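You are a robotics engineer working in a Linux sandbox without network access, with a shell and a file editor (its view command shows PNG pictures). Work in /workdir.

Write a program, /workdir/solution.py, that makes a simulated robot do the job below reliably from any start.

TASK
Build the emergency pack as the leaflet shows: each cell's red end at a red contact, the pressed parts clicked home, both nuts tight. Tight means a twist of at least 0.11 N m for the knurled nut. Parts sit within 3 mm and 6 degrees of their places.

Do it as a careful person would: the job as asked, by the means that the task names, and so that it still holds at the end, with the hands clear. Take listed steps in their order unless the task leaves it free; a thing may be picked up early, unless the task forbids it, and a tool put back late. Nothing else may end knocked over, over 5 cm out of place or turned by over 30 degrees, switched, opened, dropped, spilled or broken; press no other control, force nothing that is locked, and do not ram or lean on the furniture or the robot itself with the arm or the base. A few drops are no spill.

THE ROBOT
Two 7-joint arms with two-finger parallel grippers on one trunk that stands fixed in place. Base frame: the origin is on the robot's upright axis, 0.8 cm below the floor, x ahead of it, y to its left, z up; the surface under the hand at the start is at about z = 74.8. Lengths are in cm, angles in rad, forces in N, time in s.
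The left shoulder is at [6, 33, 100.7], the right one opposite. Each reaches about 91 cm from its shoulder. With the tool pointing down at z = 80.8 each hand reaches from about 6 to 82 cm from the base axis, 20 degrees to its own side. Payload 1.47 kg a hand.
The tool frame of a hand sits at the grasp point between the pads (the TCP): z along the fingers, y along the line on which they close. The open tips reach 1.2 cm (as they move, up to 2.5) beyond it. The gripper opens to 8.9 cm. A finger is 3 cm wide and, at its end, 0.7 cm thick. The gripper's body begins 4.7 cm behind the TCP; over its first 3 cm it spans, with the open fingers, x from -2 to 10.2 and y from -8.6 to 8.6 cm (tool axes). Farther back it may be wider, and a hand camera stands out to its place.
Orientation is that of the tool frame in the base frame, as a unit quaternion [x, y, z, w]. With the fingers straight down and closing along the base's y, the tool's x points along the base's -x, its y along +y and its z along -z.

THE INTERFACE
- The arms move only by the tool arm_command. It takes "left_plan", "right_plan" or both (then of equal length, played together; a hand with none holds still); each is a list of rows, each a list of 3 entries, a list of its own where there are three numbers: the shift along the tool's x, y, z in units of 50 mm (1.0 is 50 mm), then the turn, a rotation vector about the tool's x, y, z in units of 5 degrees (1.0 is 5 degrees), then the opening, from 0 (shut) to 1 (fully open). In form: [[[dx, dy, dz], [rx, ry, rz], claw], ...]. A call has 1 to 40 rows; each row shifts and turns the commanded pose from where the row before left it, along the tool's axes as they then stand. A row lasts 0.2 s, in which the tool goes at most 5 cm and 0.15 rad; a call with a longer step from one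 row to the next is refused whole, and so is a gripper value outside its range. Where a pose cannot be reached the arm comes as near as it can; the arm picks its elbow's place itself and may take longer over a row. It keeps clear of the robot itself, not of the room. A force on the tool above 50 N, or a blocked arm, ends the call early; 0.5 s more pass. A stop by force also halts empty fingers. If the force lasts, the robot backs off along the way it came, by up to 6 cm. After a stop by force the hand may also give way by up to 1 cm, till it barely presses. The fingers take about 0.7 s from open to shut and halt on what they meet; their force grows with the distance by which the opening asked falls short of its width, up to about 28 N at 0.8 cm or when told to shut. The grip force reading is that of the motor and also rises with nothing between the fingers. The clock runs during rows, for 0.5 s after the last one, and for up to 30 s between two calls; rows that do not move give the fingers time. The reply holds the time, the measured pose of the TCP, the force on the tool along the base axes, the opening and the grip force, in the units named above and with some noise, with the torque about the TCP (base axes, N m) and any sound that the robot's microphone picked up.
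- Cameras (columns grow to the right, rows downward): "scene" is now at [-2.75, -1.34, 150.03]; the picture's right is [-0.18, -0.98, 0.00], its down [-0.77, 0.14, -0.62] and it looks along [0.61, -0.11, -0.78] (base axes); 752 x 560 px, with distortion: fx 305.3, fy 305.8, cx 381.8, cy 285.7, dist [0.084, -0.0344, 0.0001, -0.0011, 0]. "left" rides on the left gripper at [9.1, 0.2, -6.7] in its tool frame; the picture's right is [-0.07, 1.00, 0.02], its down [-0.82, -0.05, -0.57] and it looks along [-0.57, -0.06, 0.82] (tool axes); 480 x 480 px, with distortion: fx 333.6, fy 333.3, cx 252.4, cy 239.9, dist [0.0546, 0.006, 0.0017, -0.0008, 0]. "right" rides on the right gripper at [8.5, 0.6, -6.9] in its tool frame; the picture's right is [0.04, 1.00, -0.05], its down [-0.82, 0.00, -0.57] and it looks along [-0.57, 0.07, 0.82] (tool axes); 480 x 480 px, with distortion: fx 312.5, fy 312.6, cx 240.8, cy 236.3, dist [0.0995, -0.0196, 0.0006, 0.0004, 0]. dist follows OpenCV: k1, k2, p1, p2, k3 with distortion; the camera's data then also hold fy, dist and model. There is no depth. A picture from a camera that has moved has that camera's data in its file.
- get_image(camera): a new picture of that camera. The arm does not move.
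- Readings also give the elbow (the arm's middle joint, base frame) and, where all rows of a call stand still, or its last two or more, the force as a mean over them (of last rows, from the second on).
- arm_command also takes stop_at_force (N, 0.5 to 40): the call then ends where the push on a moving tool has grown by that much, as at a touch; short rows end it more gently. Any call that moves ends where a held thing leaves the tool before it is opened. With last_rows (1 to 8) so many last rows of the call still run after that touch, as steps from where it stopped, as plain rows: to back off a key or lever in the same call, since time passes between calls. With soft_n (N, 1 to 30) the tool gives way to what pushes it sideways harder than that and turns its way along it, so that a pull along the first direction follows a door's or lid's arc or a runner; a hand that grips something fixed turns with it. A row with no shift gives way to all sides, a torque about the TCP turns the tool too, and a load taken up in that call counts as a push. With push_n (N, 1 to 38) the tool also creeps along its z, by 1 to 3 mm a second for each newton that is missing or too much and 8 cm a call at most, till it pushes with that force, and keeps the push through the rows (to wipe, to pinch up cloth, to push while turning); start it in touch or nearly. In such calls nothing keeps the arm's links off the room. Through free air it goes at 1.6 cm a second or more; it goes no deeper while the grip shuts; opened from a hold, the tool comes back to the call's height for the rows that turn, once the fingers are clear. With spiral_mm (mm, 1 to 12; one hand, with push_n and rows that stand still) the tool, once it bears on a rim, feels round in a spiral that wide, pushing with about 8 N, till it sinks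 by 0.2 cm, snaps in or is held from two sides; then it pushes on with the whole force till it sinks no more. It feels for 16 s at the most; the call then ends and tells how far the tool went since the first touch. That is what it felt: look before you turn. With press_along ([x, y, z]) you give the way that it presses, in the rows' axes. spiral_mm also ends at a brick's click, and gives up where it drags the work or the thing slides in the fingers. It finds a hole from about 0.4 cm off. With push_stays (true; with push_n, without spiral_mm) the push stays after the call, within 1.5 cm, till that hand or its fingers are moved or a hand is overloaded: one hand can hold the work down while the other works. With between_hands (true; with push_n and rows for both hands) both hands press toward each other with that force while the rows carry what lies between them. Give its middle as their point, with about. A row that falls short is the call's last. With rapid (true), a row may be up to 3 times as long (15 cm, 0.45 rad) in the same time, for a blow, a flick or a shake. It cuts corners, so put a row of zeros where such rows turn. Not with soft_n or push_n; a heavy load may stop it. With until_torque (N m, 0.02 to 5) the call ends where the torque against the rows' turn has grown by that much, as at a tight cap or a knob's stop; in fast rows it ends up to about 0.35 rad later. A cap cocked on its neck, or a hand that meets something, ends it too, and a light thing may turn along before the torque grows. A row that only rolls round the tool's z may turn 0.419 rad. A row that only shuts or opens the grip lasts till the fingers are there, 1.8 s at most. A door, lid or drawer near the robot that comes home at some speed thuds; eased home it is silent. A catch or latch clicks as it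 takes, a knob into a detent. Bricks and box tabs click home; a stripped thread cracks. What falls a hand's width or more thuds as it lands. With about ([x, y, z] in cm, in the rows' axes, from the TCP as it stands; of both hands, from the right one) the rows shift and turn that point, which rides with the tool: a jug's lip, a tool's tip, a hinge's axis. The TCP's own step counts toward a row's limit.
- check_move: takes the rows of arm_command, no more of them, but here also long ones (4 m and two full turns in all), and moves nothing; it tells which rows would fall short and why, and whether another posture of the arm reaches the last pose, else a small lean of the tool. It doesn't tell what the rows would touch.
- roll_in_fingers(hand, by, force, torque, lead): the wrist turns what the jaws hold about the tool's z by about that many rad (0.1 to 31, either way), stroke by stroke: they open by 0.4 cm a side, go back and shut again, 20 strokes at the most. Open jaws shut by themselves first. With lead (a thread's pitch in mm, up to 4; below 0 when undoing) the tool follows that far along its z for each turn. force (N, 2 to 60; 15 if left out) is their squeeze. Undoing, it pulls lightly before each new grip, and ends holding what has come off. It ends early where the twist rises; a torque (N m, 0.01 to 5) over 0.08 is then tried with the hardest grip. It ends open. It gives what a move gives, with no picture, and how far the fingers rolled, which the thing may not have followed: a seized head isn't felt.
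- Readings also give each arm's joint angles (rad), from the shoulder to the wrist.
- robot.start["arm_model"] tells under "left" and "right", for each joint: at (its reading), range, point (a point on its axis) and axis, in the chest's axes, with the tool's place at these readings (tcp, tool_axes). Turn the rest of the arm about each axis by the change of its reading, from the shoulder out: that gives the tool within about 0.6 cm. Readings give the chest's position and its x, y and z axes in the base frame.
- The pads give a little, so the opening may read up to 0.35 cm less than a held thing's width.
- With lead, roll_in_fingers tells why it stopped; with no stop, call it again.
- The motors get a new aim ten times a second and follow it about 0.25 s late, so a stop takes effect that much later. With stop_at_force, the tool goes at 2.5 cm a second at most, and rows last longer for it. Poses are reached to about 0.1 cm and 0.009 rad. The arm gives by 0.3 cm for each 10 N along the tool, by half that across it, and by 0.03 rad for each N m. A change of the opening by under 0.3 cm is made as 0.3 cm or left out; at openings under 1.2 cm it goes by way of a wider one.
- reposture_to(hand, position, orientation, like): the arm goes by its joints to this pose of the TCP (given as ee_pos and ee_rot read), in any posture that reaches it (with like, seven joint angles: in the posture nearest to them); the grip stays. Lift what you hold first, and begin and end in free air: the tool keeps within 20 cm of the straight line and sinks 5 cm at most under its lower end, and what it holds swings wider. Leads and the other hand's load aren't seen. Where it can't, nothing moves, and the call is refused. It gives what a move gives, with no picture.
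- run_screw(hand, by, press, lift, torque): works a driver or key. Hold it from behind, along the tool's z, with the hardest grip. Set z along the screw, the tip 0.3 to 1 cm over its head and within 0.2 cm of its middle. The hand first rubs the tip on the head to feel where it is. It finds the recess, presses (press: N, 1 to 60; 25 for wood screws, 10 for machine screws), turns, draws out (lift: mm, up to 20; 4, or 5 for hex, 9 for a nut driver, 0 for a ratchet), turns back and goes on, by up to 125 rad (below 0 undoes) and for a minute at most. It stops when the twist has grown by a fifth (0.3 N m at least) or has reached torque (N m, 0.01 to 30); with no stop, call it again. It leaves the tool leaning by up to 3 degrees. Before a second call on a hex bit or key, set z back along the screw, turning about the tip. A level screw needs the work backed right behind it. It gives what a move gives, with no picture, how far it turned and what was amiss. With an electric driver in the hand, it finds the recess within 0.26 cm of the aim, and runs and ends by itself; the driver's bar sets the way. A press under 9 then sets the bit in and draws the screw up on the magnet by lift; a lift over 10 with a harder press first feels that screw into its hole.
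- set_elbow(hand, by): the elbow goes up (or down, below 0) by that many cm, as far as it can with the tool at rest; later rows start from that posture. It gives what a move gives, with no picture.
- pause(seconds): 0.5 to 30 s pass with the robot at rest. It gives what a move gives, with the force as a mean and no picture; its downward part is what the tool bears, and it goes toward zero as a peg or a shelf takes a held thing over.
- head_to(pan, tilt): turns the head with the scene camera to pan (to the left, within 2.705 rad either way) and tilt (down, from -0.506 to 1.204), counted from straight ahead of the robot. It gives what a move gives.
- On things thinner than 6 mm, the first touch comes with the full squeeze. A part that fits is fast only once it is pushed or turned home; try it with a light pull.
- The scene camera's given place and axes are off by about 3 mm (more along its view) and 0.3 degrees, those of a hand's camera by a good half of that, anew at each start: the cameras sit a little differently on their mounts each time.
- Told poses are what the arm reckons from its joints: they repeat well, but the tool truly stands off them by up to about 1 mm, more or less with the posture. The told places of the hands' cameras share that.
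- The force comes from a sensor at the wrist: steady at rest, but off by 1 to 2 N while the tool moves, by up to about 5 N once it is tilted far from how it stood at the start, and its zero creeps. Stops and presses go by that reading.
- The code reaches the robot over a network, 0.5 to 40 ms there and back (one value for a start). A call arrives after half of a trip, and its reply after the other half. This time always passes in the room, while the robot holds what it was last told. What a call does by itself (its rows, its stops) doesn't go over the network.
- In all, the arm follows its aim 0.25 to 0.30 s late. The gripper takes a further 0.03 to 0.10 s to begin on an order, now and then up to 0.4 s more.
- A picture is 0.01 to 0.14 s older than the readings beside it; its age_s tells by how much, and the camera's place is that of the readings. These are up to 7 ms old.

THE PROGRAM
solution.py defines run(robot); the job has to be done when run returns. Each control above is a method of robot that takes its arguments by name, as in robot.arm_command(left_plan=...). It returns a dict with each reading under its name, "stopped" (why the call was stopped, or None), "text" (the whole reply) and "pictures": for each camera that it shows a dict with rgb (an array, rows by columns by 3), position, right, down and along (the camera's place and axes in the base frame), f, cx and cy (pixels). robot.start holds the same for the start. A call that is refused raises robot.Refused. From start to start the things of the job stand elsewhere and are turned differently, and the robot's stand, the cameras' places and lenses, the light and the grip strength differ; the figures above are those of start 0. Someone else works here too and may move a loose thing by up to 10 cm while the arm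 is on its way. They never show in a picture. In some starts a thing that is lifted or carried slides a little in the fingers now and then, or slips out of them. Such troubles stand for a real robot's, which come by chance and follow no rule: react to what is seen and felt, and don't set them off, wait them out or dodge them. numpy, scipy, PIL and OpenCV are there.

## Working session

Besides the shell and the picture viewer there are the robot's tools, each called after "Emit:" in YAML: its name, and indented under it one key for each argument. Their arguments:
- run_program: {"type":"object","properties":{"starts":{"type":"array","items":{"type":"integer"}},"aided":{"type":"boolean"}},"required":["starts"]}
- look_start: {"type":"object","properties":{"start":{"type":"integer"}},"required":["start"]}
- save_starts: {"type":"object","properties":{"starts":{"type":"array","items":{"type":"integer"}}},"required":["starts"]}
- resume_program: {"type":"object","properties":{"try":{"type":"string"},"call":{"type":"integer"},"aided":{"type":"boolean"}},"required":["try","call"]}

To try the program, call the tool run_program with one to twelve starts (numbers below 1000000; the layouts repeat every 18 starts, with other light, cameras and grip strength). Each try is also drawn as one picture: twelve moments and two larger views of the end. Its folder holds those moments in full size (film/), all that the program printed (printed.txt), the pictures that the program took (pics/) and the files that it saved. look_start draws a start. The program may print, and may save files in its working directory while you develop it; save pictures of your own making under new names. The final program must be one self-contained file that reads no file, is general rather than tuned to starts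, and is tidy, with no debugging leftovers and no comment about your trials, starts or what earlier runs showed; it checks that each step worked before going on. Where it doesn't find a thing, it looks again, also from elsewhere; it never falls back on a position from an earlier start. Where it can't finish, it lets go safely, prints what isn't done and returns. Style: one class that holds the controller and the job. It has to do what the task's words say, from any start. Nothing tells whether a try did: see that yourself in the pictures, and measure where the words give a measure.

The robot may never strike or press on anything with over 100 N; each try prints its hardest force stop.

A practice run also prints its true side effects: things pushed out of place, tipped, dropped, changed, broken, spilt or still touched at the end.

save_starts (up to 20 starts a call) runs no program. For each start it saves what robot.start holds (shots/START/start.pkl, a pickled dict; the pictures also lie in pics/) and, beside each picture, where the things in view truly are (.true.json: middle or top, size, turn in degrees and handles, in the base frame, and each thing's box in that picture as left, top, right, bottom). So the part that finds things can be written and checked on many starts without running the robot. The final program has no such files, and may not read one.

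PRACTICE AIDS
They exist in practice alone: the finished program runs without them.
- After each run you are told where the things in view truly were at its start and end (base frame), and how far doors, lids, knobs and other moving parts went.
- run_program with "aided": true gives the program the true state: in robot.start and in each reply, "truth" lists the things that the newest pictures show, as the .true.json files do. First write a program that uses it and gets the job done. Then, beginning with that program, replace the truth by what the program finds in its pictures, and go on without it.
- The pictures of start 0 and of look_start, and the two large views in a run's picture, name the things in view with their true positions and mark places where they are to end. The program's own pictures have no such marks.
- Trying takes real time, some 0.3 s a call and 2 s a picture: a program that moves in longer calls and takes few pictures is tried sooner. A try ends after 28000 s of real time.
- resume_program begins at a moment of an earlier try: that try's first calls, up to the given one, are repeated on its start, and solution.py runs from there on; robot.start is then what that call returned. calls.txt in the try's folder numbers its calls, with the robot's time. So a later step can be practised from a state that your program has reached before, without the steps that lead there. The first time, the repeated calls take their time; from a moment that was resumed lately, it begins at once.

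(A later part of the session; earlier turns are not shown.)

Emit:
run_program:
  starts: [0,1,3,4,5,6,8,10,12,13]
  aided: true

```text
start 0: the program crashed; ended at 994 s after 744 calls; force stops 0; side effects: none; picture: runs/028_start0/film.png
truly, at the start (base frame, cm): end cover middle [36.6, -40.0, 76.0], turned 171.0 degrees; end cover middle [49.8, 28.3, 76.0], turned -6.0 degrees; charger board middle [48.9, -27.2, 75.6], turned -105.0 degrees; plug-in fuse middle [64.1, -24.9, 75.3], turned 14.0 degrees; battery cell middle [64.0, 28.4, 76.2], turned 6.0 degrees; battery cell middle [75.6, 28.3, 75.7], turned 1.0 degrees; mains terminal middle [51.6, 17.6, 75.5], turned -76.0 degrees; lamp terminal middle [49.6, -6.0, 75.5], turned -167.0 degrees; long hood middle [70.7, 3.3, 76.6], turned 83.0 degrees; test button middle [57.7, -44.7, 75.4], turned -125.0 degrees; knurled nut middle [75.0, -37.0, 75.9], turned -26.0 degrees; knurled nut middle [49.1, -13.7, 75.9], turned 131.0 degrees; pack chassis middle [58.8, -6.9, 77.4], turned -91.0 degrees
truly, at the end (base frame, cm): end cover middle [36.6, -40.0, 76.0], turned 171.0 degrees; end cover middle [49.8, 28.3, 76.0], turned -6.0 degrees; charger board middle [58.9, 0.5, 77.0], turned -91.0 degrees; plug-in fuse middle [59.3, -1.3, 77.1], turned -91.0 degrees; battery cell middle [58.8, -6.5, 77.2], turned -91.0 degrees; battery cell middle [58.7, -13.7, 77.2], turned -91.0 degrees; mains terminal middle [58.9, 5.9, 76.9], turned -91.0 degrees; lamp terminal middle [58.7, -19.7, 76.9], turned 90.0 degrees; long hood middle [70.6, -6.5, 76.6], turned 88.0 degrees; knurled nut middle [75.0, -37.0, 75.9], turned -26.0 degrees; knurled nut middle [49.1, -13.7, 75.9], turned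 131.0 degrees; pack chassis middle [58.8, -6.9, 77.4], turned -91.0 degrees; leaflet middle [90.4, -4.7, 88.0], turned -96.0 degrees
mains terminal: it does not find its way into its seat
mains terminal: it does not find its way into its seat
mains terminal: it does not find its way into its seat
hood: dropped on purpose
Traceback (most recent call last):
  File "solution.py", line 1558, in run
    b=Drop(robot); b.build(); b.log('end',len(b.mounted),'real %.0f'%(time.time()-b.t0))
                   ~~~~~~~^^
  File "solution.py", line 1435, in build
    self.do_step(name, seat)
    ~~~~~~~~~~~~^^^^^^^^^^^^
  File "solution.py", line 1555, in do_step
    super().do_step(name,seat)
    ~~~~~~~~~~~~~~~^^^^^^^^^^^
  File "solution.py", line 1421, in do_step
    self.bring_home(thing, seat)
    ~~~~~~~~~~~~~~~^^^^^^^^^^^^^
  File "solution.py", line 1528, in bring_home
    try: super().bring_home(thing,seat)
         ~~~~~~~~~~~~~~~~~~^^^^^^^^^^^^
  File "solution.py", line 1394, in bring_home
    self.inspect(plan)
    ~~~~~~~~~~~~^^^^^^
  File "solution.py", line 1497, in inspect
    try: super().inspect(plan)
         ~~~~~~~~~~~~~~~^^^^^^
  File "solution.py", line 1198, in inspect
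    seen = self.find_part(thing.name, views, area, 0.8, belief=thing)
  File "solution.py", line 863, in find_part
    return self.trace([thing, fallen, belief or thing], views, ground)
           ~~~~~~~~~~^^^^^^^^^^^^^^^^^^^^^^^^^^^^^^^^^^^^^^^^^^^^^^^^^
TypeError: 'list' object is not callable

start 1: the program crashed; ended at 626 s after 414 calls; force stops 0; side effects: none; picture: runs/028_start1/film.png
truly, at the start (base frame, cm): end cover middle [57.5, -24.3, 74.6], turned 59.0 degrees; end cover middle [69.1, -32.7, 74.6], turned 102.0 degrees; charger board middle [59.6, 31.1, 74.2], turned 153.0 degrees; plug-in fuse middle [65.9, 28.1, 73.9], turned -124.0 degrees; battery cell middle [69.2, 38.8, 74.8], turned -67.0 degrees; battery cell middle [90.7, 31.2, 74.3], turned 33.0 degrees; mains terminal middle [75.4, -13.9, 74.1], turned -123.0 degrees; lamp terminal middle [75.7, -5.0, 74.1], turned 99.0 degrees; long hood middle [73.7, 12.4, 75.2], turned -94.0 degrees; test button middle [52.4, 3.0, 74.0], turned 132.0 degrees; knurled nut middle [35.6, -14.4, 74.5], turned -132.0 degrees; knurled nut middle [72.3, -21.3, 74.5], turned -176.0 degrees; pack chassis middle [62.9, 4.0, 76.0], turned -95.0 degrees
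truly, at the end (base frame, cm): end cover middle [57.5, -24.3, 74.6], turned 59.0 degrees; end cover middle [69.1, -32.7, 74.6], turned 102.0 degrees; charger board middle [63.6, 11.4, 75.6], turned -95.0 degrees; plug-in fuse middle [63.8, 9.5, 75.7], turned 85.0 degrees; battery cell middle [62.9, 4.4, 75.8], turned -95.0 degrees; battery cell middle [62.3, -2.8, 75.8], turned -95.0 degrees; mains terminal middle [64.0, 16.8, 75.5], turned -95.0 degrees; lamp terminal middle [61.8, -8.7, 75.5], turned 85.0 degrees; long hood middle [77.4, -1.0, 75.2], turned -106.0 degrees; test button middle [52.4, 3.0, 74.0], turned 132.0 degrees; knurled nut middle [35.6, -14.4, 74.5], turned -132.0 degrees; knurled nut middle [72.3, -21.3, 74.5], turned -176.0 degrees; pack chassis middle [62.9, 4.0, 76.0], turned -95.0 degrees; leaflet middle [92.9, 1.6, 86.7], turned -101.0 degrees
lamp terminal: it is not where it was seen
hood: dropped on purpose
Traceback (most recent call last):
  File "solution.py", line 1558, in run
    b=Drop(robot); b.build(); b.log('end',len(b.mounted),'real %.0f'%(time.time()-b.t0))
                   ~~~~~~~^^
  File "solution.py", line 1435, in build
    self.do_step(name, seat)
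    ~~~~~~~~~~~~^^^^^^^^^^^^
  File "solution.py", line 1555, in do_step
    super().do_step(name,seat)
    ~~~~~~~~~~~~~~~^^^^^^^^^^^
  File "solution.py", line 1419, in do_step
    thing = self.choose(name)
  File "solution.py", line 1381, in choose
    self.find_parts(self.overview())
    ~~~~~~~~~~~~~~~^^^^^^^^^^^^^^^^^
  File "solution.py", line 1486, in find_parts
    super().find_parts(views); s.log('parts',' '.join(f"{t.name[:5]}{t.score:.2f}{t.pose[:2,3].round()}" for t in s.loose)); pickle.dump(s.state(),open(f'world{s.overviews}.pkl','wb'))
    ~~~~~~~~~~~~~~~~~~^^^^^^^
  File "solution.py", line 1155, in find_parts
    thing = self.find_part(name, views, (self.chassis, BENCH), SURE)
  File "solution.py", line 863, in find_part
    return self.trace([thing, fallen, belief or thing], views, ground)
           ~~~~~~~~~~^^^^^^^^^^^^^^^^^^^^^^^^^^^^^^^^^^^^^^^^^^^^^^^^^
TypeError: 'list' object is not callable

start 3: the program crashed; ended at 633 s after 426 calls; force stops 0; side effects: none; picture: runs/028_start3/film.png
truly, at the start (base frame, cm): end cover middle [57.7, -9.6, 74.9], turned 48.0 degrees; end cover middle [54.6, 7.8, 74.9], turned 87.0 degrees; charger board middle [82.6, 31.9, 74.5], turned -89.0 degrees; plug-in fuse middle [71.9, 36.3, 74.2], turned -152.0 degrees; battery cell middle [66.7, 34.0, 74.6], turned -176.0 degrees; battery cell middle [88.2, 41.0, 74.6], turned 49.0 degrees; mains terminal middle [70.8, -24.2, 74.4], turned -28.0 degrees; lamp terminal middle [66.0, 54.9, 74.4], turned -44.0 degrees; long hood middle [56.3, 26.5, 75.5], turned -82.0 degrees; test button middle [68.4, -12.7, 74.3], turned -26.0 degrees; knurled nut middle [79.9, 7.4, 74.8], turned 90.0 degrees; knurled nut middle [74.5,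 -14.5, 74.8], turned 107.0 degrees; pack chassis middle [67.3, 11.7, 76.3], turned -84.0 degrees
truly, at the end (base frame, cm): end cover middle [57.7, -9.6, 74.9], turned 48.0 degrees; end cover middle [54.6, 7.8, 74.9], turned 87.0 degrees; mains terminal middle [66.0, 24.5, 75.8], turned 96.0 degrees; lamp terminal middle [68.5, -1.0, 75.8], turned -85.0 degrees; long hood middle [66.1, 11.7, 77.2], turned -86.0 degrees; test button middle [68.4, -12.7, 74.3], turned -26.0 degrees; knurled nut middle [79.9, 7.4, 74.8], turned 90.0 degrees; knurled nut middle [74.5, -14.5, 74.8], turned 107.0 degrees; pack chassis middle [67.3, 11.8, 76.3], turned -84.0 degrees; leaflet middle [97.2, 6.6, 86.9], turned -89.0 degrees
hood: dropped on purpose
Traceback (most recent call last):
  File "solution.py", line 1558, in run
    b=Drop(robot); b.build(); b.log('end',len(b.mounted),'real %.0f'%(time.time()-b.t0))
                   ~~~~~~~^^
  File "solution.py", line 1435, in build
    self.do_step(name, seat)
    ~~~~~~~~~~~~^^^^^^^^^^^^
  File "solution.py", line 1555, in do_step
    super().do_step(name,seat)
    ~~~~~~~~~~~~~~~^^^^^^^^^^^
  File "solution.py", line 1419, in do_step
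    thing = self.choose(name)
  File "solution.py", line 1381, in choose
    self.find_parts(self.overview())
    ~~~~~~~~~~~~~~~^^^^^^^^^^^^^^^^^
  File "solution.py", line 1486, in find_parts
    super().find_parts(views); s.log('parts',' '.join(f"{t.name[:5]}{t.score:.2f}{t.pose[:2,3].round()}" for t in s.loose)); pickle.dump(s.state(),open(f'world{s.overviews}.pkl','wb'))
    ~~~~~~~~~~~~~~~~~~^^^^^^^
  File "solution.py", line 1155, in find_parts
    thing = self.find_part(name, views, (self.chassis, BENCH), SURE)
  File "solution.py", line 863, in find_part
    return self.trace([thing, fallen, belief or thing], views, ground)
           ~~~~~~~~~~^^^^^^^^^^^^^^^^^^^^^^^^^^^^^^^^^^^^^^^^^^^^^^^^^
TypeError: 'list' object is not callable

start 4: the program ran to its end; ended at 1031 s after 664 calls; force stops 0; side effects: none; picture: runs/028_start4/film.png
truly, at the start (base frame, cm): end cover middle [46.2, 4.3, 74.7], turned -88.0 degrees; end cover middle [66.6, 21.7, 74.7], turned 35.0 degrees; charger board middle [60.8, 33.4, 74.7], turned 167.0 degrees; plug-in fuse middle [47.7, 16.7, 74.0], turned -76.0 degrees; battery cell middle [68.1, -31.8, 74.4], turned 132.0 degrees; battery cell middle [74.0, 46.6, 74.5], turned 172.0 degrees; mains terminal middle [75.1, -16.7, 74.3], turned 43.0 degrees; lamp terminal middle [66.6, -13.9, 74.3], turned 35.0 degrees; long hood middle [75.2, 1.8, 75.4], turned 95.0 degrees; test button middle [73.8, 18.2, 74.1], turned 148.0 degrees; knurled nut middle [47.9, -18.1, 74.6], turned 70.0 degrees; knurled nut middle [64.8, -26.5, 74.6], turned -110.0 degrees; pack chassis middle [60.7, -1.7, 76.1], turned -90.0 degrees
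truly, at the end (base frame, cm): end cover middle [42.0, 5.7, 74.7], turned -116.0 degrees; end cover middle [66.6, 21.7, 74.7], turned 35.0 degrees; mains terminal middle [60.7, 11.2, 75.7], turned 90.0 degrees; lamp terminal middle [60.7, -14.4, 75.7], turned 90.0 degrees; long hood middle [60.7, -1.6, 76.5], turned -90.0 degrees; knurled nut middle [47.9, -18.1, 74.6], turned 70.0 degrees; knurled nut middle [64.8, -26.5, 74.6], turned -110.0 degrees
hood: dropped on purpose
hood: dropped on purpose
hood: dropped on purpose
Stopped: enough. Not done: button, cover, cover, nut, nut.

start 5: the program crashed; ended at 858 s after 569 calls; force stops 1, the hardest at 70 N; side effects: none; picture: runs/028_start5/film.png
truly, at the start (base frame, cm): end cover middle [48.4, -21.6, 75.9], turned -95.0 degrees; end cover middle [61.1, -43.3, 75.9], turned -126.0 degrees; charger board middle [46.9, 16.3, 75.5], turned 136.0 degrees; plug-in fuse middle [66.9, -31.6, 75.2], turned 36.0 degrees; battery cell middle [54.4, 24.7, 75.5], turned -142.0 degrees; battery cell middle [64.2, 22.4, 75.5], turned 118.0 degrees; mains terminal middle [74.8, 20.4, 75.4], turned 84.0 degrees; lamp terminal middle [82.0, -32.9, 75.4], turned -63.0 degrees; long hood middle [69.7, 1.2, 76.5], turned -92.0 degrees; test button middle [80.0, 14.2, 75.3], turned -79.0 degrees; knurled nut middle [75.1, -13.1, 75.8], turned 59.0 degrees; knurled nut middle [71.7, -27.7, 75.8], turned -6.0 degrees; pack chassis middle [62.2, -4.4, 77.3], turned -95.0 degrees
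truly, at the end (base frame, cm): end cover middle [48.4, -21.6, 75.9], turned -95.0 degrees; end cover middle [61.1, -43.3, 75.9], turned -126.0 degrees; battery cell middle [62.2, -3.9, 77.1], turned -96.0 degrees; battery cell middle [61.6, -11.1, 77.0], turned -95.0 degrees; mains terminal middle [63.4, 8.4, 76.8], turned 84.0 degrees; lamp terminal middle [61.0, -17.1, 76.8], turned -95.0 degrees; long hood middle [42.5, -0.1, 76.5], turned -107.0 degrees; test button middle [80.0, 14.2, 75.3], turned -79.0 degrees; knurled nut middle [75.1, -13.1, 75.8], turned 59.0 degrees; knurled nut middle [71.7, -27.7, 75.8], turned -6.0 degrees; pack chassis middle [62.2, -4.3, 77.3], turned -95.0 degrees
hood: dropped on purpose
hood: stopped in row 5 (right hand): the force on the tool passed its limit at 70 N (the readings are from after the stop); the commanded pose is now the measured one
hood: stopped in row 3 (right hand): the arm was blocked (hand on something outside); the commanded pose is now the measured one
hood: stopped in row 3 (right hand): the arm was blocked (hand on something outside); the commanded pose is now the measured one
hood: the hands cannot meet to turn it over
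hood: the hands cannot meet to turn it over
hood: stopped (right hand): the arm was blocked (forearm on something outside); the commanded pose is now the measured one
Traceback (most recent call last):
  File "solution.py", line 1558, in run
    b=Drop(robot); b.build(); b.log('end',len(b.mounted),'real %.0f'%(time.time()-b.t0))
                   ~~~~~~~^^
  File "solution.py", line 1435, in build
    self.do_step(name, seat)
    ~~~~~~~~~~~~^^^^^^^^^^^^
  File "solution.py", line 1555, in do_step
    super().do_step(name,seat)
    ~~~~~~~~~~~~~~~^^^^^^^^^^^
  File "solution.py", line 1421, in do_step
    self.bring_home(thing, seat)
    ~~~~~~~~~~~~~~~^^^^^^^^^^^^^
  File "solution.py", line 1528, in bring_home
    try: super().bring_home(thing,seat)
         ~~~~~~~~~~~~~~~~~~^^^^^^^^^^^^
  File "solution.py", line 1394, in bring_home
    self.inspect(plan)
    ~~~~~~~~~~~~^^^^^^
  File "solution.py", line 1497, in inspect
    try: super().inspect(plan)
         ~~~~~~~~~~~~~~~^^^^^^
  File "solution.py", line 1198, in inspect
    seen = self.find_part(thing.name, views, area, 0.8, belief=thing)
  File "solution.py", line 863, in find_part
    return self.trace([thing, fallen, belief or thing], views, ground)
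           ~~~~~~~~~~^^^^^^^^^^^^^^^^^^^^^^^^^^^^^^^^^^^^^^^^^^^^^^^^^
TypeError: 'list' object is not callable

start 6: the program crashed; ended at 822 s after 549 calls; force stops 0; side effects: none; picture: runs/028_start6/film.png
truly, at the start (base frame, cm): end cover middle [52.0, -8.8, 76.0], turned 78.0 degrees; end cover middle [74.7, -3.9, 76.0], turned 171.0 degrees; charger board middle [46.4, 23.2, 75.6], turned 29.0 degrees; plug-in fuse middle [60.9, 52.6, 75.3], turned -97.0 degrees; battery cell middle [75.4, 50.7, 75.7], turned 43.0 degrees; battery cell middle [67.5, 31.0, 75.7], turned -57.0 degrees; mains terminal middle [85.1, 39.8, 75.6], turned -75.0 degrees; lamp terminal middle [47.2, -0.8, 75.6], turned -89.0 degrees; long hood middle [75.6, 14.2, 76.7], turned -86.0 degrees; test button middle [48.5, -26.8, 75.4], turned 48.0 degrees; knurled nut middle [71.2, -17.8, 75.9], turned -174.0 degrees; knurled nut middle [72.9, -24.1, 75.9], turned 45.0 degrees; pack chassis middle [63.3, 4.9, 77.4], turned -87.0 degrees
truly, at the end (base frame, cm): end cover middle [50.2, -10.6, 76.0], turned 75.0 degrees; end cover middle [74.7, -3.9, 76.0], turned 171.0 degrees; charger board middle [62.9, 12.3, 77.1], turned -87.0 degrees; plug-in fuse middle [63.4, 10.5, 77.1], turned 93.0 degrees; battery cell middle [63.3, 5.3, 77.2], turned -87.0 degrees; battery cell middle [63.7, -1.9, 77.2], turned -87.0 degrees; mains terminal middle [62.6, 17.7, 77.0], turned -87.0 degrees; lamp terminal middle [64.0, -7.9, 77.0], turned -87.0 degrees; long hood middle [47.3, 5.7, 76.6], turned 85.0 degrees; test button middle [48.5, -26.8, 75.4], turned 48.0 degrees; knurled nut middle [71.2, -17.8, 75.9], turned -174.0 degrees; knurled nut middle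 [72.9, -24.1, 75.9], turned 45.0 degrees; pack chassis middle [63.3, 4.9, 77.4], turned -87.0 degrees; leaflet middle [91.2, 12.6, 88.1], turned -88.0 degrees
fuse: it slipped out of the fingers
fuse: it slid in the fingers
hood: dropped on purpose
hood: dropped on purpose
Traceback (most recent call last):
  File "solution.py", line 1558, in run
    b=Drop(robot); b.build(); b.log('end',len(b.mounted),'real %.0f'%(time.time()-b.t0))
                   ~~~~~~~^^
  File "solution.py", line 1435, in build
    self.do_step(name, seat)
    ~~~~~~~~~~~~^^^^^^^^^^^^
  File "solution.py", line 1555, in do_step
    super().do_step(name,seat)
    ~~~~~~~~~~~~~~~^^^^^^^^^^^
  File "solution.py", line 1421, in do_step
    self.bring_home(thing, seat)
    ~~~~~~~~~~~~~~~^^^^^^^^^^^^^
  File "solution.py", line 1528, in bring_home
    try: super().bring_home(thing,seat)
         ~~~~~~~~~~~~~~~~~~^^^^^^^^^^^^
  File "solution.py", line 1394, in bring_home
    self.inspect(plan)
    ~~~~~~~~~~~~^^^^^^
  File "solution.py", line 1497, in inspect
    try: super().inspect(plan)
         ~~~~~~~~~~~~~~~^^^^^^
  File "solution.py", line 1198, in inspect
    seen = self.find_part(thing.name, views, area, 0.8, belief=thing)
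  File "solution.py", line 863, in find_part
    return self.trace([thing, fallen, belief or thing], views, ground)
           ~~~~~~~~~~^^^^^^^^^^^^^^^^^^^^^^^^^^^^^^^^^^^^^^^^^^^^^^^^^
TypeError: 'list' object is not callable

start 8: the program ran to its end; ended at 1331 s after 862 calls; force stops 0; side effects: none; picture: runs/028_start8/film.png
truly, at the start (base frame, cm): end cover middle [51.5, -19.0, 74.7], turned -68.0 degrees; end cover middle [65.1, -41.5, 74.7], turned -48.0 degrees; charger board middle [52.0, 12.8, 74.3], turned 120.0 degrees; plug-in fuse middle [70.4, 38.0, 74.0], turned 86.0 degrees; battery cell middle [64.6, 26.4, 74.4], turned -72.0 degrees; battery cell middle [84.6, 30.0, 74.4], turned -80.0 degrees; mains terminal middle [55.9, 31.5, 74.3], turned 92.0 degrees; lamp terminal middle [67.9, -32.6, 74.3], turned -176.0 degrees; long hood middle [73.8, 7.2, 75.4], turned -81.0 degrees; test button middle [76.5, -10.9, 74.1], turned -101.0 degrees; knurled nut middle [73.9, -14.8, 74.6], turned 123.0 degrees; knurled nut middle [69.9, -29.1, 74.6], turned 36.0 degrees; pack chassis middle [64.2, -2.7, 76.1], turned -92.0 degrees
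truly, at the end (base frame, cm): end cover middle [51.5, -19.0, 74.7], turned -68.0 degrees; end cover middle [65.1, -41.5, 74.7], turned -48.0 degrees; charger board middle [64.4, 4.6, 75.7], turned -92.0 degrees; plug-in fuse middle [64.7, 2.8, 75.8], turned -92.0 degrees; battery cell middle [63.9, -9.6, 75.9], turned -92.0 degrees; battery cell middle [64.1, -2.4, 75.9], turned -92.0 degrees; mains terminal middle [64.6, 10.0, 75.7], turned 88.0 degrees; lamp terminal middle [63.7, -15.6, 75.7], turned -92.0 degrees; long hood middle [64.1, -2.8, 76.5], turned 88.0 degrees; test button middle [79.4, -11.6, 74.1], turned -95.0 degrees; knurled nut middle [80.7, -13.9, 74.6], turned -5.0 degrees; knurled nut middle [69.9, -29.1, 74.6], turned 36.0 degrees
board: it is not where it was seen
fuse: it slipped out of the fingers
hood: dropped on purpose
hood: it slipped out of the fingers
hood: it slipped out of the fingers
hood: dropped on purpose
hood: dropped on purpose
hood: it slipped out of the fingers
Stopped: enough. Not done: button, cover, cover, nut, nut.

start 10: the program crashed; ended at 1105 s after 702 calls; force stops 0; side effects: none; picture: runs/028_start10/film.png
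truly, at the start (base frame, cm): end cover middle [61.1, -18.7, 74.8], turned 95.0 degrees; end cover middle [67.5, 26.4, 74.8], turned 95.0 degrees; charger board middle [68.3, -17.0, 74.5], turned 12.0 degrees; plug-in fuse middle [74.7, -29.7, 74.1], turned -52.0 degrees; battery cell middle [68.0, 51.4, 74.5], turned -148.0 degrees; mains terminal middle [47.8, 18.3, 74.4], turned -10.0 degrees; lamp terminal middle [76.7, -18.6, 74.4], turned -36.0 degrees; long hood middle [73.3, 8.6, 75.5], turned -88.0 degrees; test button middle [56.3, 35.5, 74.2], turned -171.0 degrees; knurled nut middle [79.9, -6.9, 74.7], turned -77.0 degrees; knurled nut middle [65.8, -33.2, 74.7], turned 9.0 degrees; pack chassis middle [61.9, 5.2, 76.2], turned -84.0 degrees
truly, at the end (base frame, cm): end cover middle [61.1, -18.7, 74.8], turned 95.0 degrees; end cover middle [67.5, 26.4, 74.8], turned 95.0 degrees; charger board middle [61.1, 12.6, 75.9], turned -84.0 degrees; mains terminal middle [60.6, 18.0, 75.8], turned -84.0 degrees; lamp terminal middle [63.2, -7.5, 75.8], turned -84.0 degrees; long hood middle [63.2, 5.4, 77.2], turned 97.0 degrees; test button middle [56.3, 35.5, 74.2], turned -171.0 degrees; knurled nut middle [79.9, -6.9, 74.7], turned -77.0 degrees; knurled nut middle [65.8, -33.2, 74.7], turned 9.0 degrees; pack chassis middle [61.9, 5.2, 76.2], turned -84.0 degrees; leaflet middle [90.8, 8.2, 86.9], turned -83.0 degrees
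fuse: it slipped out of the fingers
cell: it slipped out of the fingers
lamp terminal: it slid in the fingers
hood: it slipped out of the fingers
hood: dropped on purpose
hood: dropped on purpose
hood: it slipped out of the fingers
hood: dropped on purpose
Traceback (most recent call last):
  File "solution.py", line 1558, in run
    b=Drop(robot); b.build(); b.log('end',len(b.mounted),'real %.0f'%(time.time()-b.t0))
                   ~~~~~~~^^
  File "solution.py", line 1435, in build
    self.do_step(name, seat)
    ~~~~~~~~~~~~^^^^^^^^^^^^
  File "solution.py", line 1555, in do_step
    super().do_step(name,seat)
    ~~~~~~~~~~~~~~~^^^^^^^^^^^
  File "solution.py", line 1419, in do_step
    thing = self.choose(name)
  File "solution.py", line 1381, in choose
    self.find_parts(self.overview())
    ~~~~~~~~~~~~~~~^^^^^^^^^^^^^^^^^
  File "solution.py", line 1486, in find_parts
    super().find_parts(views); s.log('parts',' '.join(f"{t.name[:5]}{t.score:.2f}{t.pose[:2,3].round()}" for t in s.loose)); pickle.dump(s.state(),open(f'world{s.overviews}.pkl','wb'))
    ~~~~~~~~~~~~~~~~~~^^^^^^^
  File "solution.py", line 1155, in find_parts
    thing = self.find_part(name, views, (self.chassis, BENCH), SURE)
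  File "solution.py", line 863, in find_part
    return self.trace([thing, fallen, belief or thing], views, ground)
           ~~~~~~~~~~^^^^^^^^^^^^^^^^^^^^^^^^^^^^^^^^^^^^^^^^^^^^^^^^^
TypeError: 'list' object is not callable

start 12: the program crashed; ended at 865 s after 560 calls; force stops 0; side effects: none; picture: runs/028_start12/film.png
truly, at the start (base frame, cm): end cover middle [34.5, -15.4, 75.2], turned 143.0 degrees; end cover middle [46.6, -15.7, 75.2], turned 69.0 degrees; charger board middle [64.9, 37.4, 74.8], turned 27.0 degrees; plug-in fuse middle [88.6, 26.2, 74.5], turned 160.0 degrees; battery cell middle [63.9, 28.5, 74.9], turned -69.0 degrees; battery cell middle [78.1, 13.9, 74.9], turned -98.0 degrees; mains terminal middle [49.3, 0.2, 74.7], turned -128.0 degrees; lamp terminal middle [67.2, -38.9, 74.7], turned 119.0 degrees; long hood middle [73.9, -14.1, 75.8], turned 81.0 degrees; test button middle [58.2, -35.3, 74.6], turned -141.0 degrees; knurled nut middle [52.7, -6.0, 75.1], turned -10.0 degrees; knurled nut middle [76.4, -46.9, 75.1], turned -73.0 degrees; pack chassis middle [62.5, -8.5, 76.6], turned -97.0 degrees
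truly, at the end (base frame, cm): end cover middle [34.5, -15.4, 75.2], turned 143.0 degrees; end cover middle [46.6, -15.7, 75.2], turned 69.0 degrees; charger board middle [63.4, -1.2, 76.2], turned -97.0 degrees; plug-in fuse middle [63.6, -3.0, 76.3], turned -97.0 degrees; battery cell middle [62.5, -8.1, 76.4], turned -97.0 degrees; battery cell middle [61.7, -15.3, 76.4], turned -97.0 degrees; mains terminal middle [64.0, 4.2, 76.1], turned -97.0 degrees; lamp terminal middle [60.9, -21.2, 76.1], turned 83.0 degrees; long hood middle [75.8, -10.4, 75.8], turned 85.0 degrees; test button middle [58.2, -35.3, 74.6], turned -141.0 degrees; knurled nut middle [52.7, -6.0, 75.1], turned -10.0 degrees; knurled nut middle [76.4, -46.9, 75.1], turned -73.0 degrees; pack chassis middle [62.5, -8.5, 76.6], turned -97.0 degrees; leaflet middle [93.2, -7.6, 87.3], turned -97.0 degrees
hood: dropped on purpose
hood: dropped on purpose
hood: dropped on purpose
Traceback (most recent call last):
  File "solution.py", line 1558, in run
    b=Drop(robot); b.build(); b.log('end',len(b.mounted),'real %.0f'%(time.time()-b.t0))
                   ~~~~~~~^^
  File "solution.py", line 1435, in build
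    self.do_step(name, seat)
    ~~~~~~~~~~~~^^^^^^^^^^^^
  File "solution.py", line 1555, in do_step
    super().do_step(name,seat)
    ~~~~~~~~~~~~~~~^^^^^^^^^^^
  File "solution.py", line 1419, in do_step
    thing = self.choose(name)
  File "solution.py", line 1381, in choose
    self.find_parts(self.overview())
    ~~~~~~~~~~~~~~~^^^^^^^^^^^^^^^^^
  File "solution.py", line 1486, in find_parts
    super().find_parts(views); s.log('parts',' '.join(f"{t.name[:5]}{t.score:.2f}{t.pose[:2,3].round()}" for t in s.loose)); pickle.dump(s.state(),open(f'world{s.overviews}.pkl','wb'))
    ~~~~~~~~~~~~~~~~~~^^^^^^^
  File "solution.py", line 1155, in find_parts
    thing = self.find_part(name, views, (self.chassis, BENCH), SURE)
  File "solution.py", line 863, in find_part
    return self.trace([thing, fallen, belief or thing], views, ground)
           ~~~~~~~~~~^^^^^^^^^^^^^^^^^^^^^^^^^^^^^^^^^^^^^^^^^^^^^^^^^
TypeError: 'list' object is not callable

start 13: the program crashed; ended at 686 s after 421 calls; force stops 0; side effects: none; picture: runs/028_start13/film.png
truly, at the start (base frame, cm): end cover middle [39.2, -35.7, 75.9], turned -158.0 degrees; end cover middle [47.9, -7.1, 75.9], turned -25.0 degrees; charger board middle [44.0, 17.6, 75.5], turned -151.0 degrees; plug-in fuse middle [53.5, 16.8, 75.2], turned -82.0 degrees; battery cell middle [60.7, 24.7, 75.6], turned 117.0 degrees; battery cell middle [75.8, 32.5, 76.1], turned -84.0 degrees; mains terminal middle [64.3, -28.4, 75.4], turned 59.0 degrees; lamp terminal middle [53.2, -24.8, 75.4], turned -126.0 degrees; long hood middle [72.7, 9.3, 76.5], turned 73.0 degrees; test button middle [68.4, 41.5, 75.3], turned 35.0 degrees; knurled nut middle [51.6, 7.3, 75.8], turned -62.0 degrees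; knurled nut middle [65.9, -35.4, 75.8], turned -27.0 degrees; pack chassis middle [61.0, -4.4, 77.3], turned -95.0 degrees
truly, at the end (base frame, cm): end cover middle [39.2, -35.7, 75.9], turned -158.0 degrees; end cover middle [47.9, -7.1, 75.9], turned -25.0 degrees; charger board middle [61.7, 3.0, 76.9], turned -95.0 degrees; plug-in fuse middle [61.9, 1.1, 77.0], turned 85.0 degrees; battery cell middle [60.3, -11.2, 77.1], turned -96.0 degrees; battery cell middle [61.0, -4.0, 77.1], turned -95.0 degrees; mains terminal middle [62.2, 8.3, 77.0], turned 86.0 degrees; lamp terminal middle [53.2, -24.8, 75.4], turned -126.0 degrees; long hood middle [72.7, 9.3, 76.5], turned 73.0 degrees; test button middle [68.4, 41.5, 75.3], turned 35.0 degrees; knurled nut middle [51.6, 7.3, 75.8], turned -62.0 degrees; knurled nut middle [65.9, -35.4, 75.8], turned -27.0 degrees; pack chassis middle [61.0, -4.4, 77.3], turned -95.0 degrees; leaflet middle [93.4, -3.4, 88.0], turned -93.0 degrees
cell: it slipped out of the fingers
mains terminal: it slipped out of the fingers
mains terminal: it is not to be seen on the bench
mains terminal: it is not to be seen on the bench
mains terminal: it is not to be seen on the bench
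Traceback (most recent call last):
  File "solution.py", line 1558, in run
    b=Drop(robot); b.build(); b.log('end',len(b.mounted),'real %.0f'%(time.time()-b.t0))
                   ~~~~~~~^^
  File "solution.py", line 1435, in build
    self.do_step(name, seat)
    ~~~~~~~~~~~~^^^^^^^^^^^^
  File "solution.py", line 1555, in do_step
    super().do_step(name,seat)
    ~~~~~~~~~~~~~~~^^^^^^^^^^^
  File "solution.py", line 1419, in do_step
    thing = self.choose(name)
  File "solution.py", line 1381, in choose
    self.find_parts(self.overview())
    ~~~~~~~~~~~~~~~^^^^^^^^^^^^^^^^^
  File "solution.py", line 1486, in find_parts
    super().find_parts(views); s.log('parts',' '.join(f"{t.name[:5]}{t.score:.2f}{t.pose[:2,3].round()}" for t in s.loose)); pickle.dump(s.state(),open(f'world{s.overviews}.pkl','wb'))
    ~~~~~~~~~~~~~~~~~~^^^^^^^
  File "solution.py", line 1155, in find_parts
    thing = self.find_part(name, views, (self.chassis, BENCH), SURE)
  File "solution.py", line 863, in find_part
    return self.trace([thing, fallen, belief or thing], views, ground)
           ~~~~~~~~~~^^^^^^^^^^^^^^^^^^^^^^^^^^^^^^^^^^^^^^^^^^^^^^^^^
TypeError: 'list' object is not callable
```

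```bash
cd /workdir && cat mk.sh && cat dev/harness.py && ls dev && wc -l src/*.py
```

```text
#!/bin/bash
cd /workdir; cat src/[a-z]_*.py > solution.py
for h in "$@"; do cat dev/$h.py >> solution.py; done
python3 -c "import ast;ast.parse(open('solution.py').read())" && wc -l solution.py


# ======== development harness ========
import pickle, time, os
np.set_printoptions(suppress=True, precision=2, linewidth=200)
TN={'chassis':'pack chassis','board':'charger board','fuse':'plug-in fuse','cell':'battery cell','hood':'long hood','button':'test button','cover':'end cover','nut':'knurled nut'}
def desc(T):
    if T is None: return 'None'
    ax=T[:2,0] if abs(T[2,0])<.7 else T[:2,2]
    return f"({T[0,3]:.2f},{T[1,3]:.2f},{T[2,3]:.2f} yaw {np.degrees(np.arctan2(ax[1],ax[0])):.1f} tilt {angle(T[:3,2],UP):.1f})"
class Dev(PackBuilder):
    def __init__(s,robot):
        s.f=open('log.txt','w'); s.shots=open('shots.pkls','wb'); s.n=0; s.calls=0; s.truth=[]; s.what='survey'; s.t0=time.time(); s.worst=(99,)
        super().__init__(robot)
    def log(s,*a): print(f"{s.calls}/{s.n} t{s.readings.get('t',0):.0f}",*a,file=s.f,flush=True)
    def state(s): return dict(offsets=s.offsets,table=s.table,chassis=s.chassis,leaflet=s.leaflet,tray=s.tray,loose=s.loose,mounted=s.mounted,arms=s.arms,readings={k:v for k,v in s.readings.items() if k not in('pictures','truth')})
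    def look(s,hand):
        r=s.robot.get_image(camera=hand); s.calls+=1; s.truth=r.get('truth') or []
        pickle.dump(dict(n=s.n,call=s.calls,what=s.what,hand=hand,pic=r['pictures'][hand],truth=s.truth,state=s.state()),s.shots); s.shots.flush(); s.n+=1
        return s.make_view(hand,r['pictures'][hand])
    def true(s,name,pose):
        ts=[t for t in s.truth if t['name']==TN.get(name,name)]
        if not ts: return 'no truth'
        Q=carry(pose,KINDS[name].model.points); P=(Q.max(0)+Q.min(0))/2; t=min(ts,key=lambda t:norm(t['centre']-P))
        return f"err {np.r_[(P-t['centre'])[:2],Q[:,2].min()-t['foot_top_z'][0]]} tyaw {t['yaw']} ttilt {t['tilt']}"
    def order(s,hand,aim,control,/,**k):
        s.calls+=1
        try: return super().order(hand,aim,control,**k)
        except s.robot.Refused as e: s.calls-=1; aim=None; s.readings['text']=''; s.log('   | REFUSED',str(e)[:60],bool(s.arms[hand].load),s.joints(hand),np.array(k.get('like',[]))); raise
        finally:
            r=s.readings; extra=[l for l in r['text'].split('\n') if l and not l.startswith(('left_','right_','chest','head pan','t:','left joints','right joints','truth')) and 'changed by as much' not in l]
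            if extra: s.log('   |',' / '.join(extra)[:300],s.force(hand),'w',s.opening(hand),'z %.2f'%s.pose(hand)[2,3])
            if s.leaflet is not None:
                q=s.joints(hand); e=carry(inv(s.chassis),r[hand+'_elbow'])
                if abs(q[2])>.6 or e[0]>47: s.log('   elbow',hand,q,e)
            if aim is not None and not r['stopped'] and s.what!='press' and not near(aim,s.pose(hand),.2,1.5): s.log('   OFF',hand,desc(inv(aim)@s.pose(hand)),s.joints(hand))
    def find_parts(s,views):
        super().find_parts(views); s.log('parts',' '.join(f"{t.name[:5]}{t.score:.2f}{t.pose[:2,3].round()}" for t in s.loose)); pickle.dump(s.state(),open(f'world{s.overviews}.pkl','wb'))
    def align_hands(s):
        s.what='table'; super().align_hands(); s.log('table %.2f'%s.table,[round(t['foot_top_z'][0]-.6,2) for t in s.truth if t['name']=='pack chassis'],s.offsets['left'])
    def overview(s): s.what='survey'; return super().overview()
    def refine(s,*a,**k): s.last=super().refine(*a,**k); return s.last
    def judge(s,*a,**k): r=super().judge(*a,**k); s.judged=getattr(s,'judged',[])+[r]; return r
    def sight_pack(s,hand,*a,**k):
        old=s.chassis; r=super().sight_pack(hand,*a,**k)
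        s.log('  pack',hand,'moved',desc(inv(old)@s.last[0]),'sup %.2f'%s.last[1]); return r
    def inspect(s,plan):
        s.what='inspect '+plan.thing.name; old=plan.thing.pose; s.judged=[]
        try: super().inspect(plan)
        finally: s.log(' inspect',plan.thing.name,plan.hand,desc(plan.thing.pose),'d %.1f'%norm((old-plan.thing.pose)[:3,3]),'sc',np.array([j.score for j in s.judged if j.pose is plan.thing.pose][:1] or [-max([j.score for j in s.judged],default=0)]),s.true(plan.thing.name,plan.thing.pose))
    def take(s,plan):
        s.what='take'; T=plan.source@plan.grip; g=plan.grip
        try: super().take(plan)
        finally: s.log(' take',plan.hand,'mount' if plan.seat is not None else f'move {np.array(plan.way)} roll {plan.roll} to {desc(plan.goal)}','gape',plan.gape,'w %.2f/%.2f'%(s.opening(plan.hand),plan.width),'g',s.readings[plan.hand+'_finger_force'],'off',(inv(g)@plan.grip)[:3,3],s.joints(plan.hand)[3:])
    def in_hand(s,plan,view,expected):
        r=super().in_hand(plan,view,expected); P=inv(view.tool)@s.last[0]; h=KINDS[plan.thing.name].hold
        s.log('  held',plan.thing.name,'first' if s.what=='take' else 'second',carry(P,h)-carry(expected,h),np.degrees(rotation_vector(P[:3,:3]@expected[:3,:3].T)).round(1),'sup %.2f'%s.last[1],s.true(plan.thing.name,view.tool@inv(plan.grip))); s.what='seat '+plan.thing.name; return r
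    def insert(s,plan):
        s.home=s.chassis@plan.seat@plan.grip; s.felt=[]
        try: super().insert(plan)
        finally: s.log('  insert',plan.thing.name,np.array(s.felt)); s.log('  spot',(inv(s.home)@s.arms[plan.hand].aim)[:2,3],(inv(s.home)@s.pose(plan.hand))[:2,3],s.force(plan.hand)@s.home[:3,:3],plan.hand,'%.0f'%plan.grip[0,0]); s.home=None
    def feel(s,hand,aim,*a,**k):
        r=super().feel(hand,aim,*a,**k)
        if getattr(s,'home',None) is not None: s.felt.append(s.pose(hand)[2,3]-s.home[2,3])
        elif r: s.log('   touch %.2f above aim'%(s.pose(hand)[2,3]-aim[2,3]),s.force(hand))
        return r
    def glide(s,hand,*a,**k):
        super().glide(hand,*a,**k)
        if s.what=='press': s.trace.append((s.force(hand),s.pose(hand)[2,3]))
    def press(s,hand,home,most):
        s.what='press'; s.trace=[(s.force(hand),s.pose(hand)[2,3])]; c=s.clicks
        try: super().press(hand,home,most)
        finally: s.what='check'; s.log('  press','click' if s.clicks>c else 'NOCLICK','peak',max((f for f,_ in s.trace),key=lambda f:f[2]),'z',np.array([z-home[2,3] for _,z in s.trace[-4:]]),'end',s.trace[-1][0],'n',len(s.trace))
    def refine_widely(s,*a): s.last=super().refine_widely(*a); return s.last
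    def seen_seated(s,plan):
        s.what='check '+plan.thing.name
        try: return super().seen_seated(plan)
        finally: s.log(' seat',plan.thing.name,desc(inv(s.chassis@plan.seat)@s.last[0]),'sup %.2f'%s.last[1],s.true(plan.thing.name,s.chassis@plan.seat))
    def bring_home(s,thing,seat):
        try: super().bring_home(thing,seat)
        except RuntimeError as e: s.log('TROUBLE',thing.name,e); raise
def run(robot):
    b=Dev(robot); b.build(); b.log('end',len(b.mounted),'real %.0f'%(time.time()-b.t0))
__pycache__
base0.py
drop.py
e1.py
e10.py
e2.py
e3.py
e4.py
e5.py
e6.py
e7.py
e8.py
e9.py
final_025.py
flip.py
harness.py
hood.py
p1.py
p2.py
survey_only.py
x0.py
  326 src/a_head.py
  203 src/b_move.py
  379 src/c_see.py
  181 src/d_plan.py
  359 src/e_job.py
 1448 total
```

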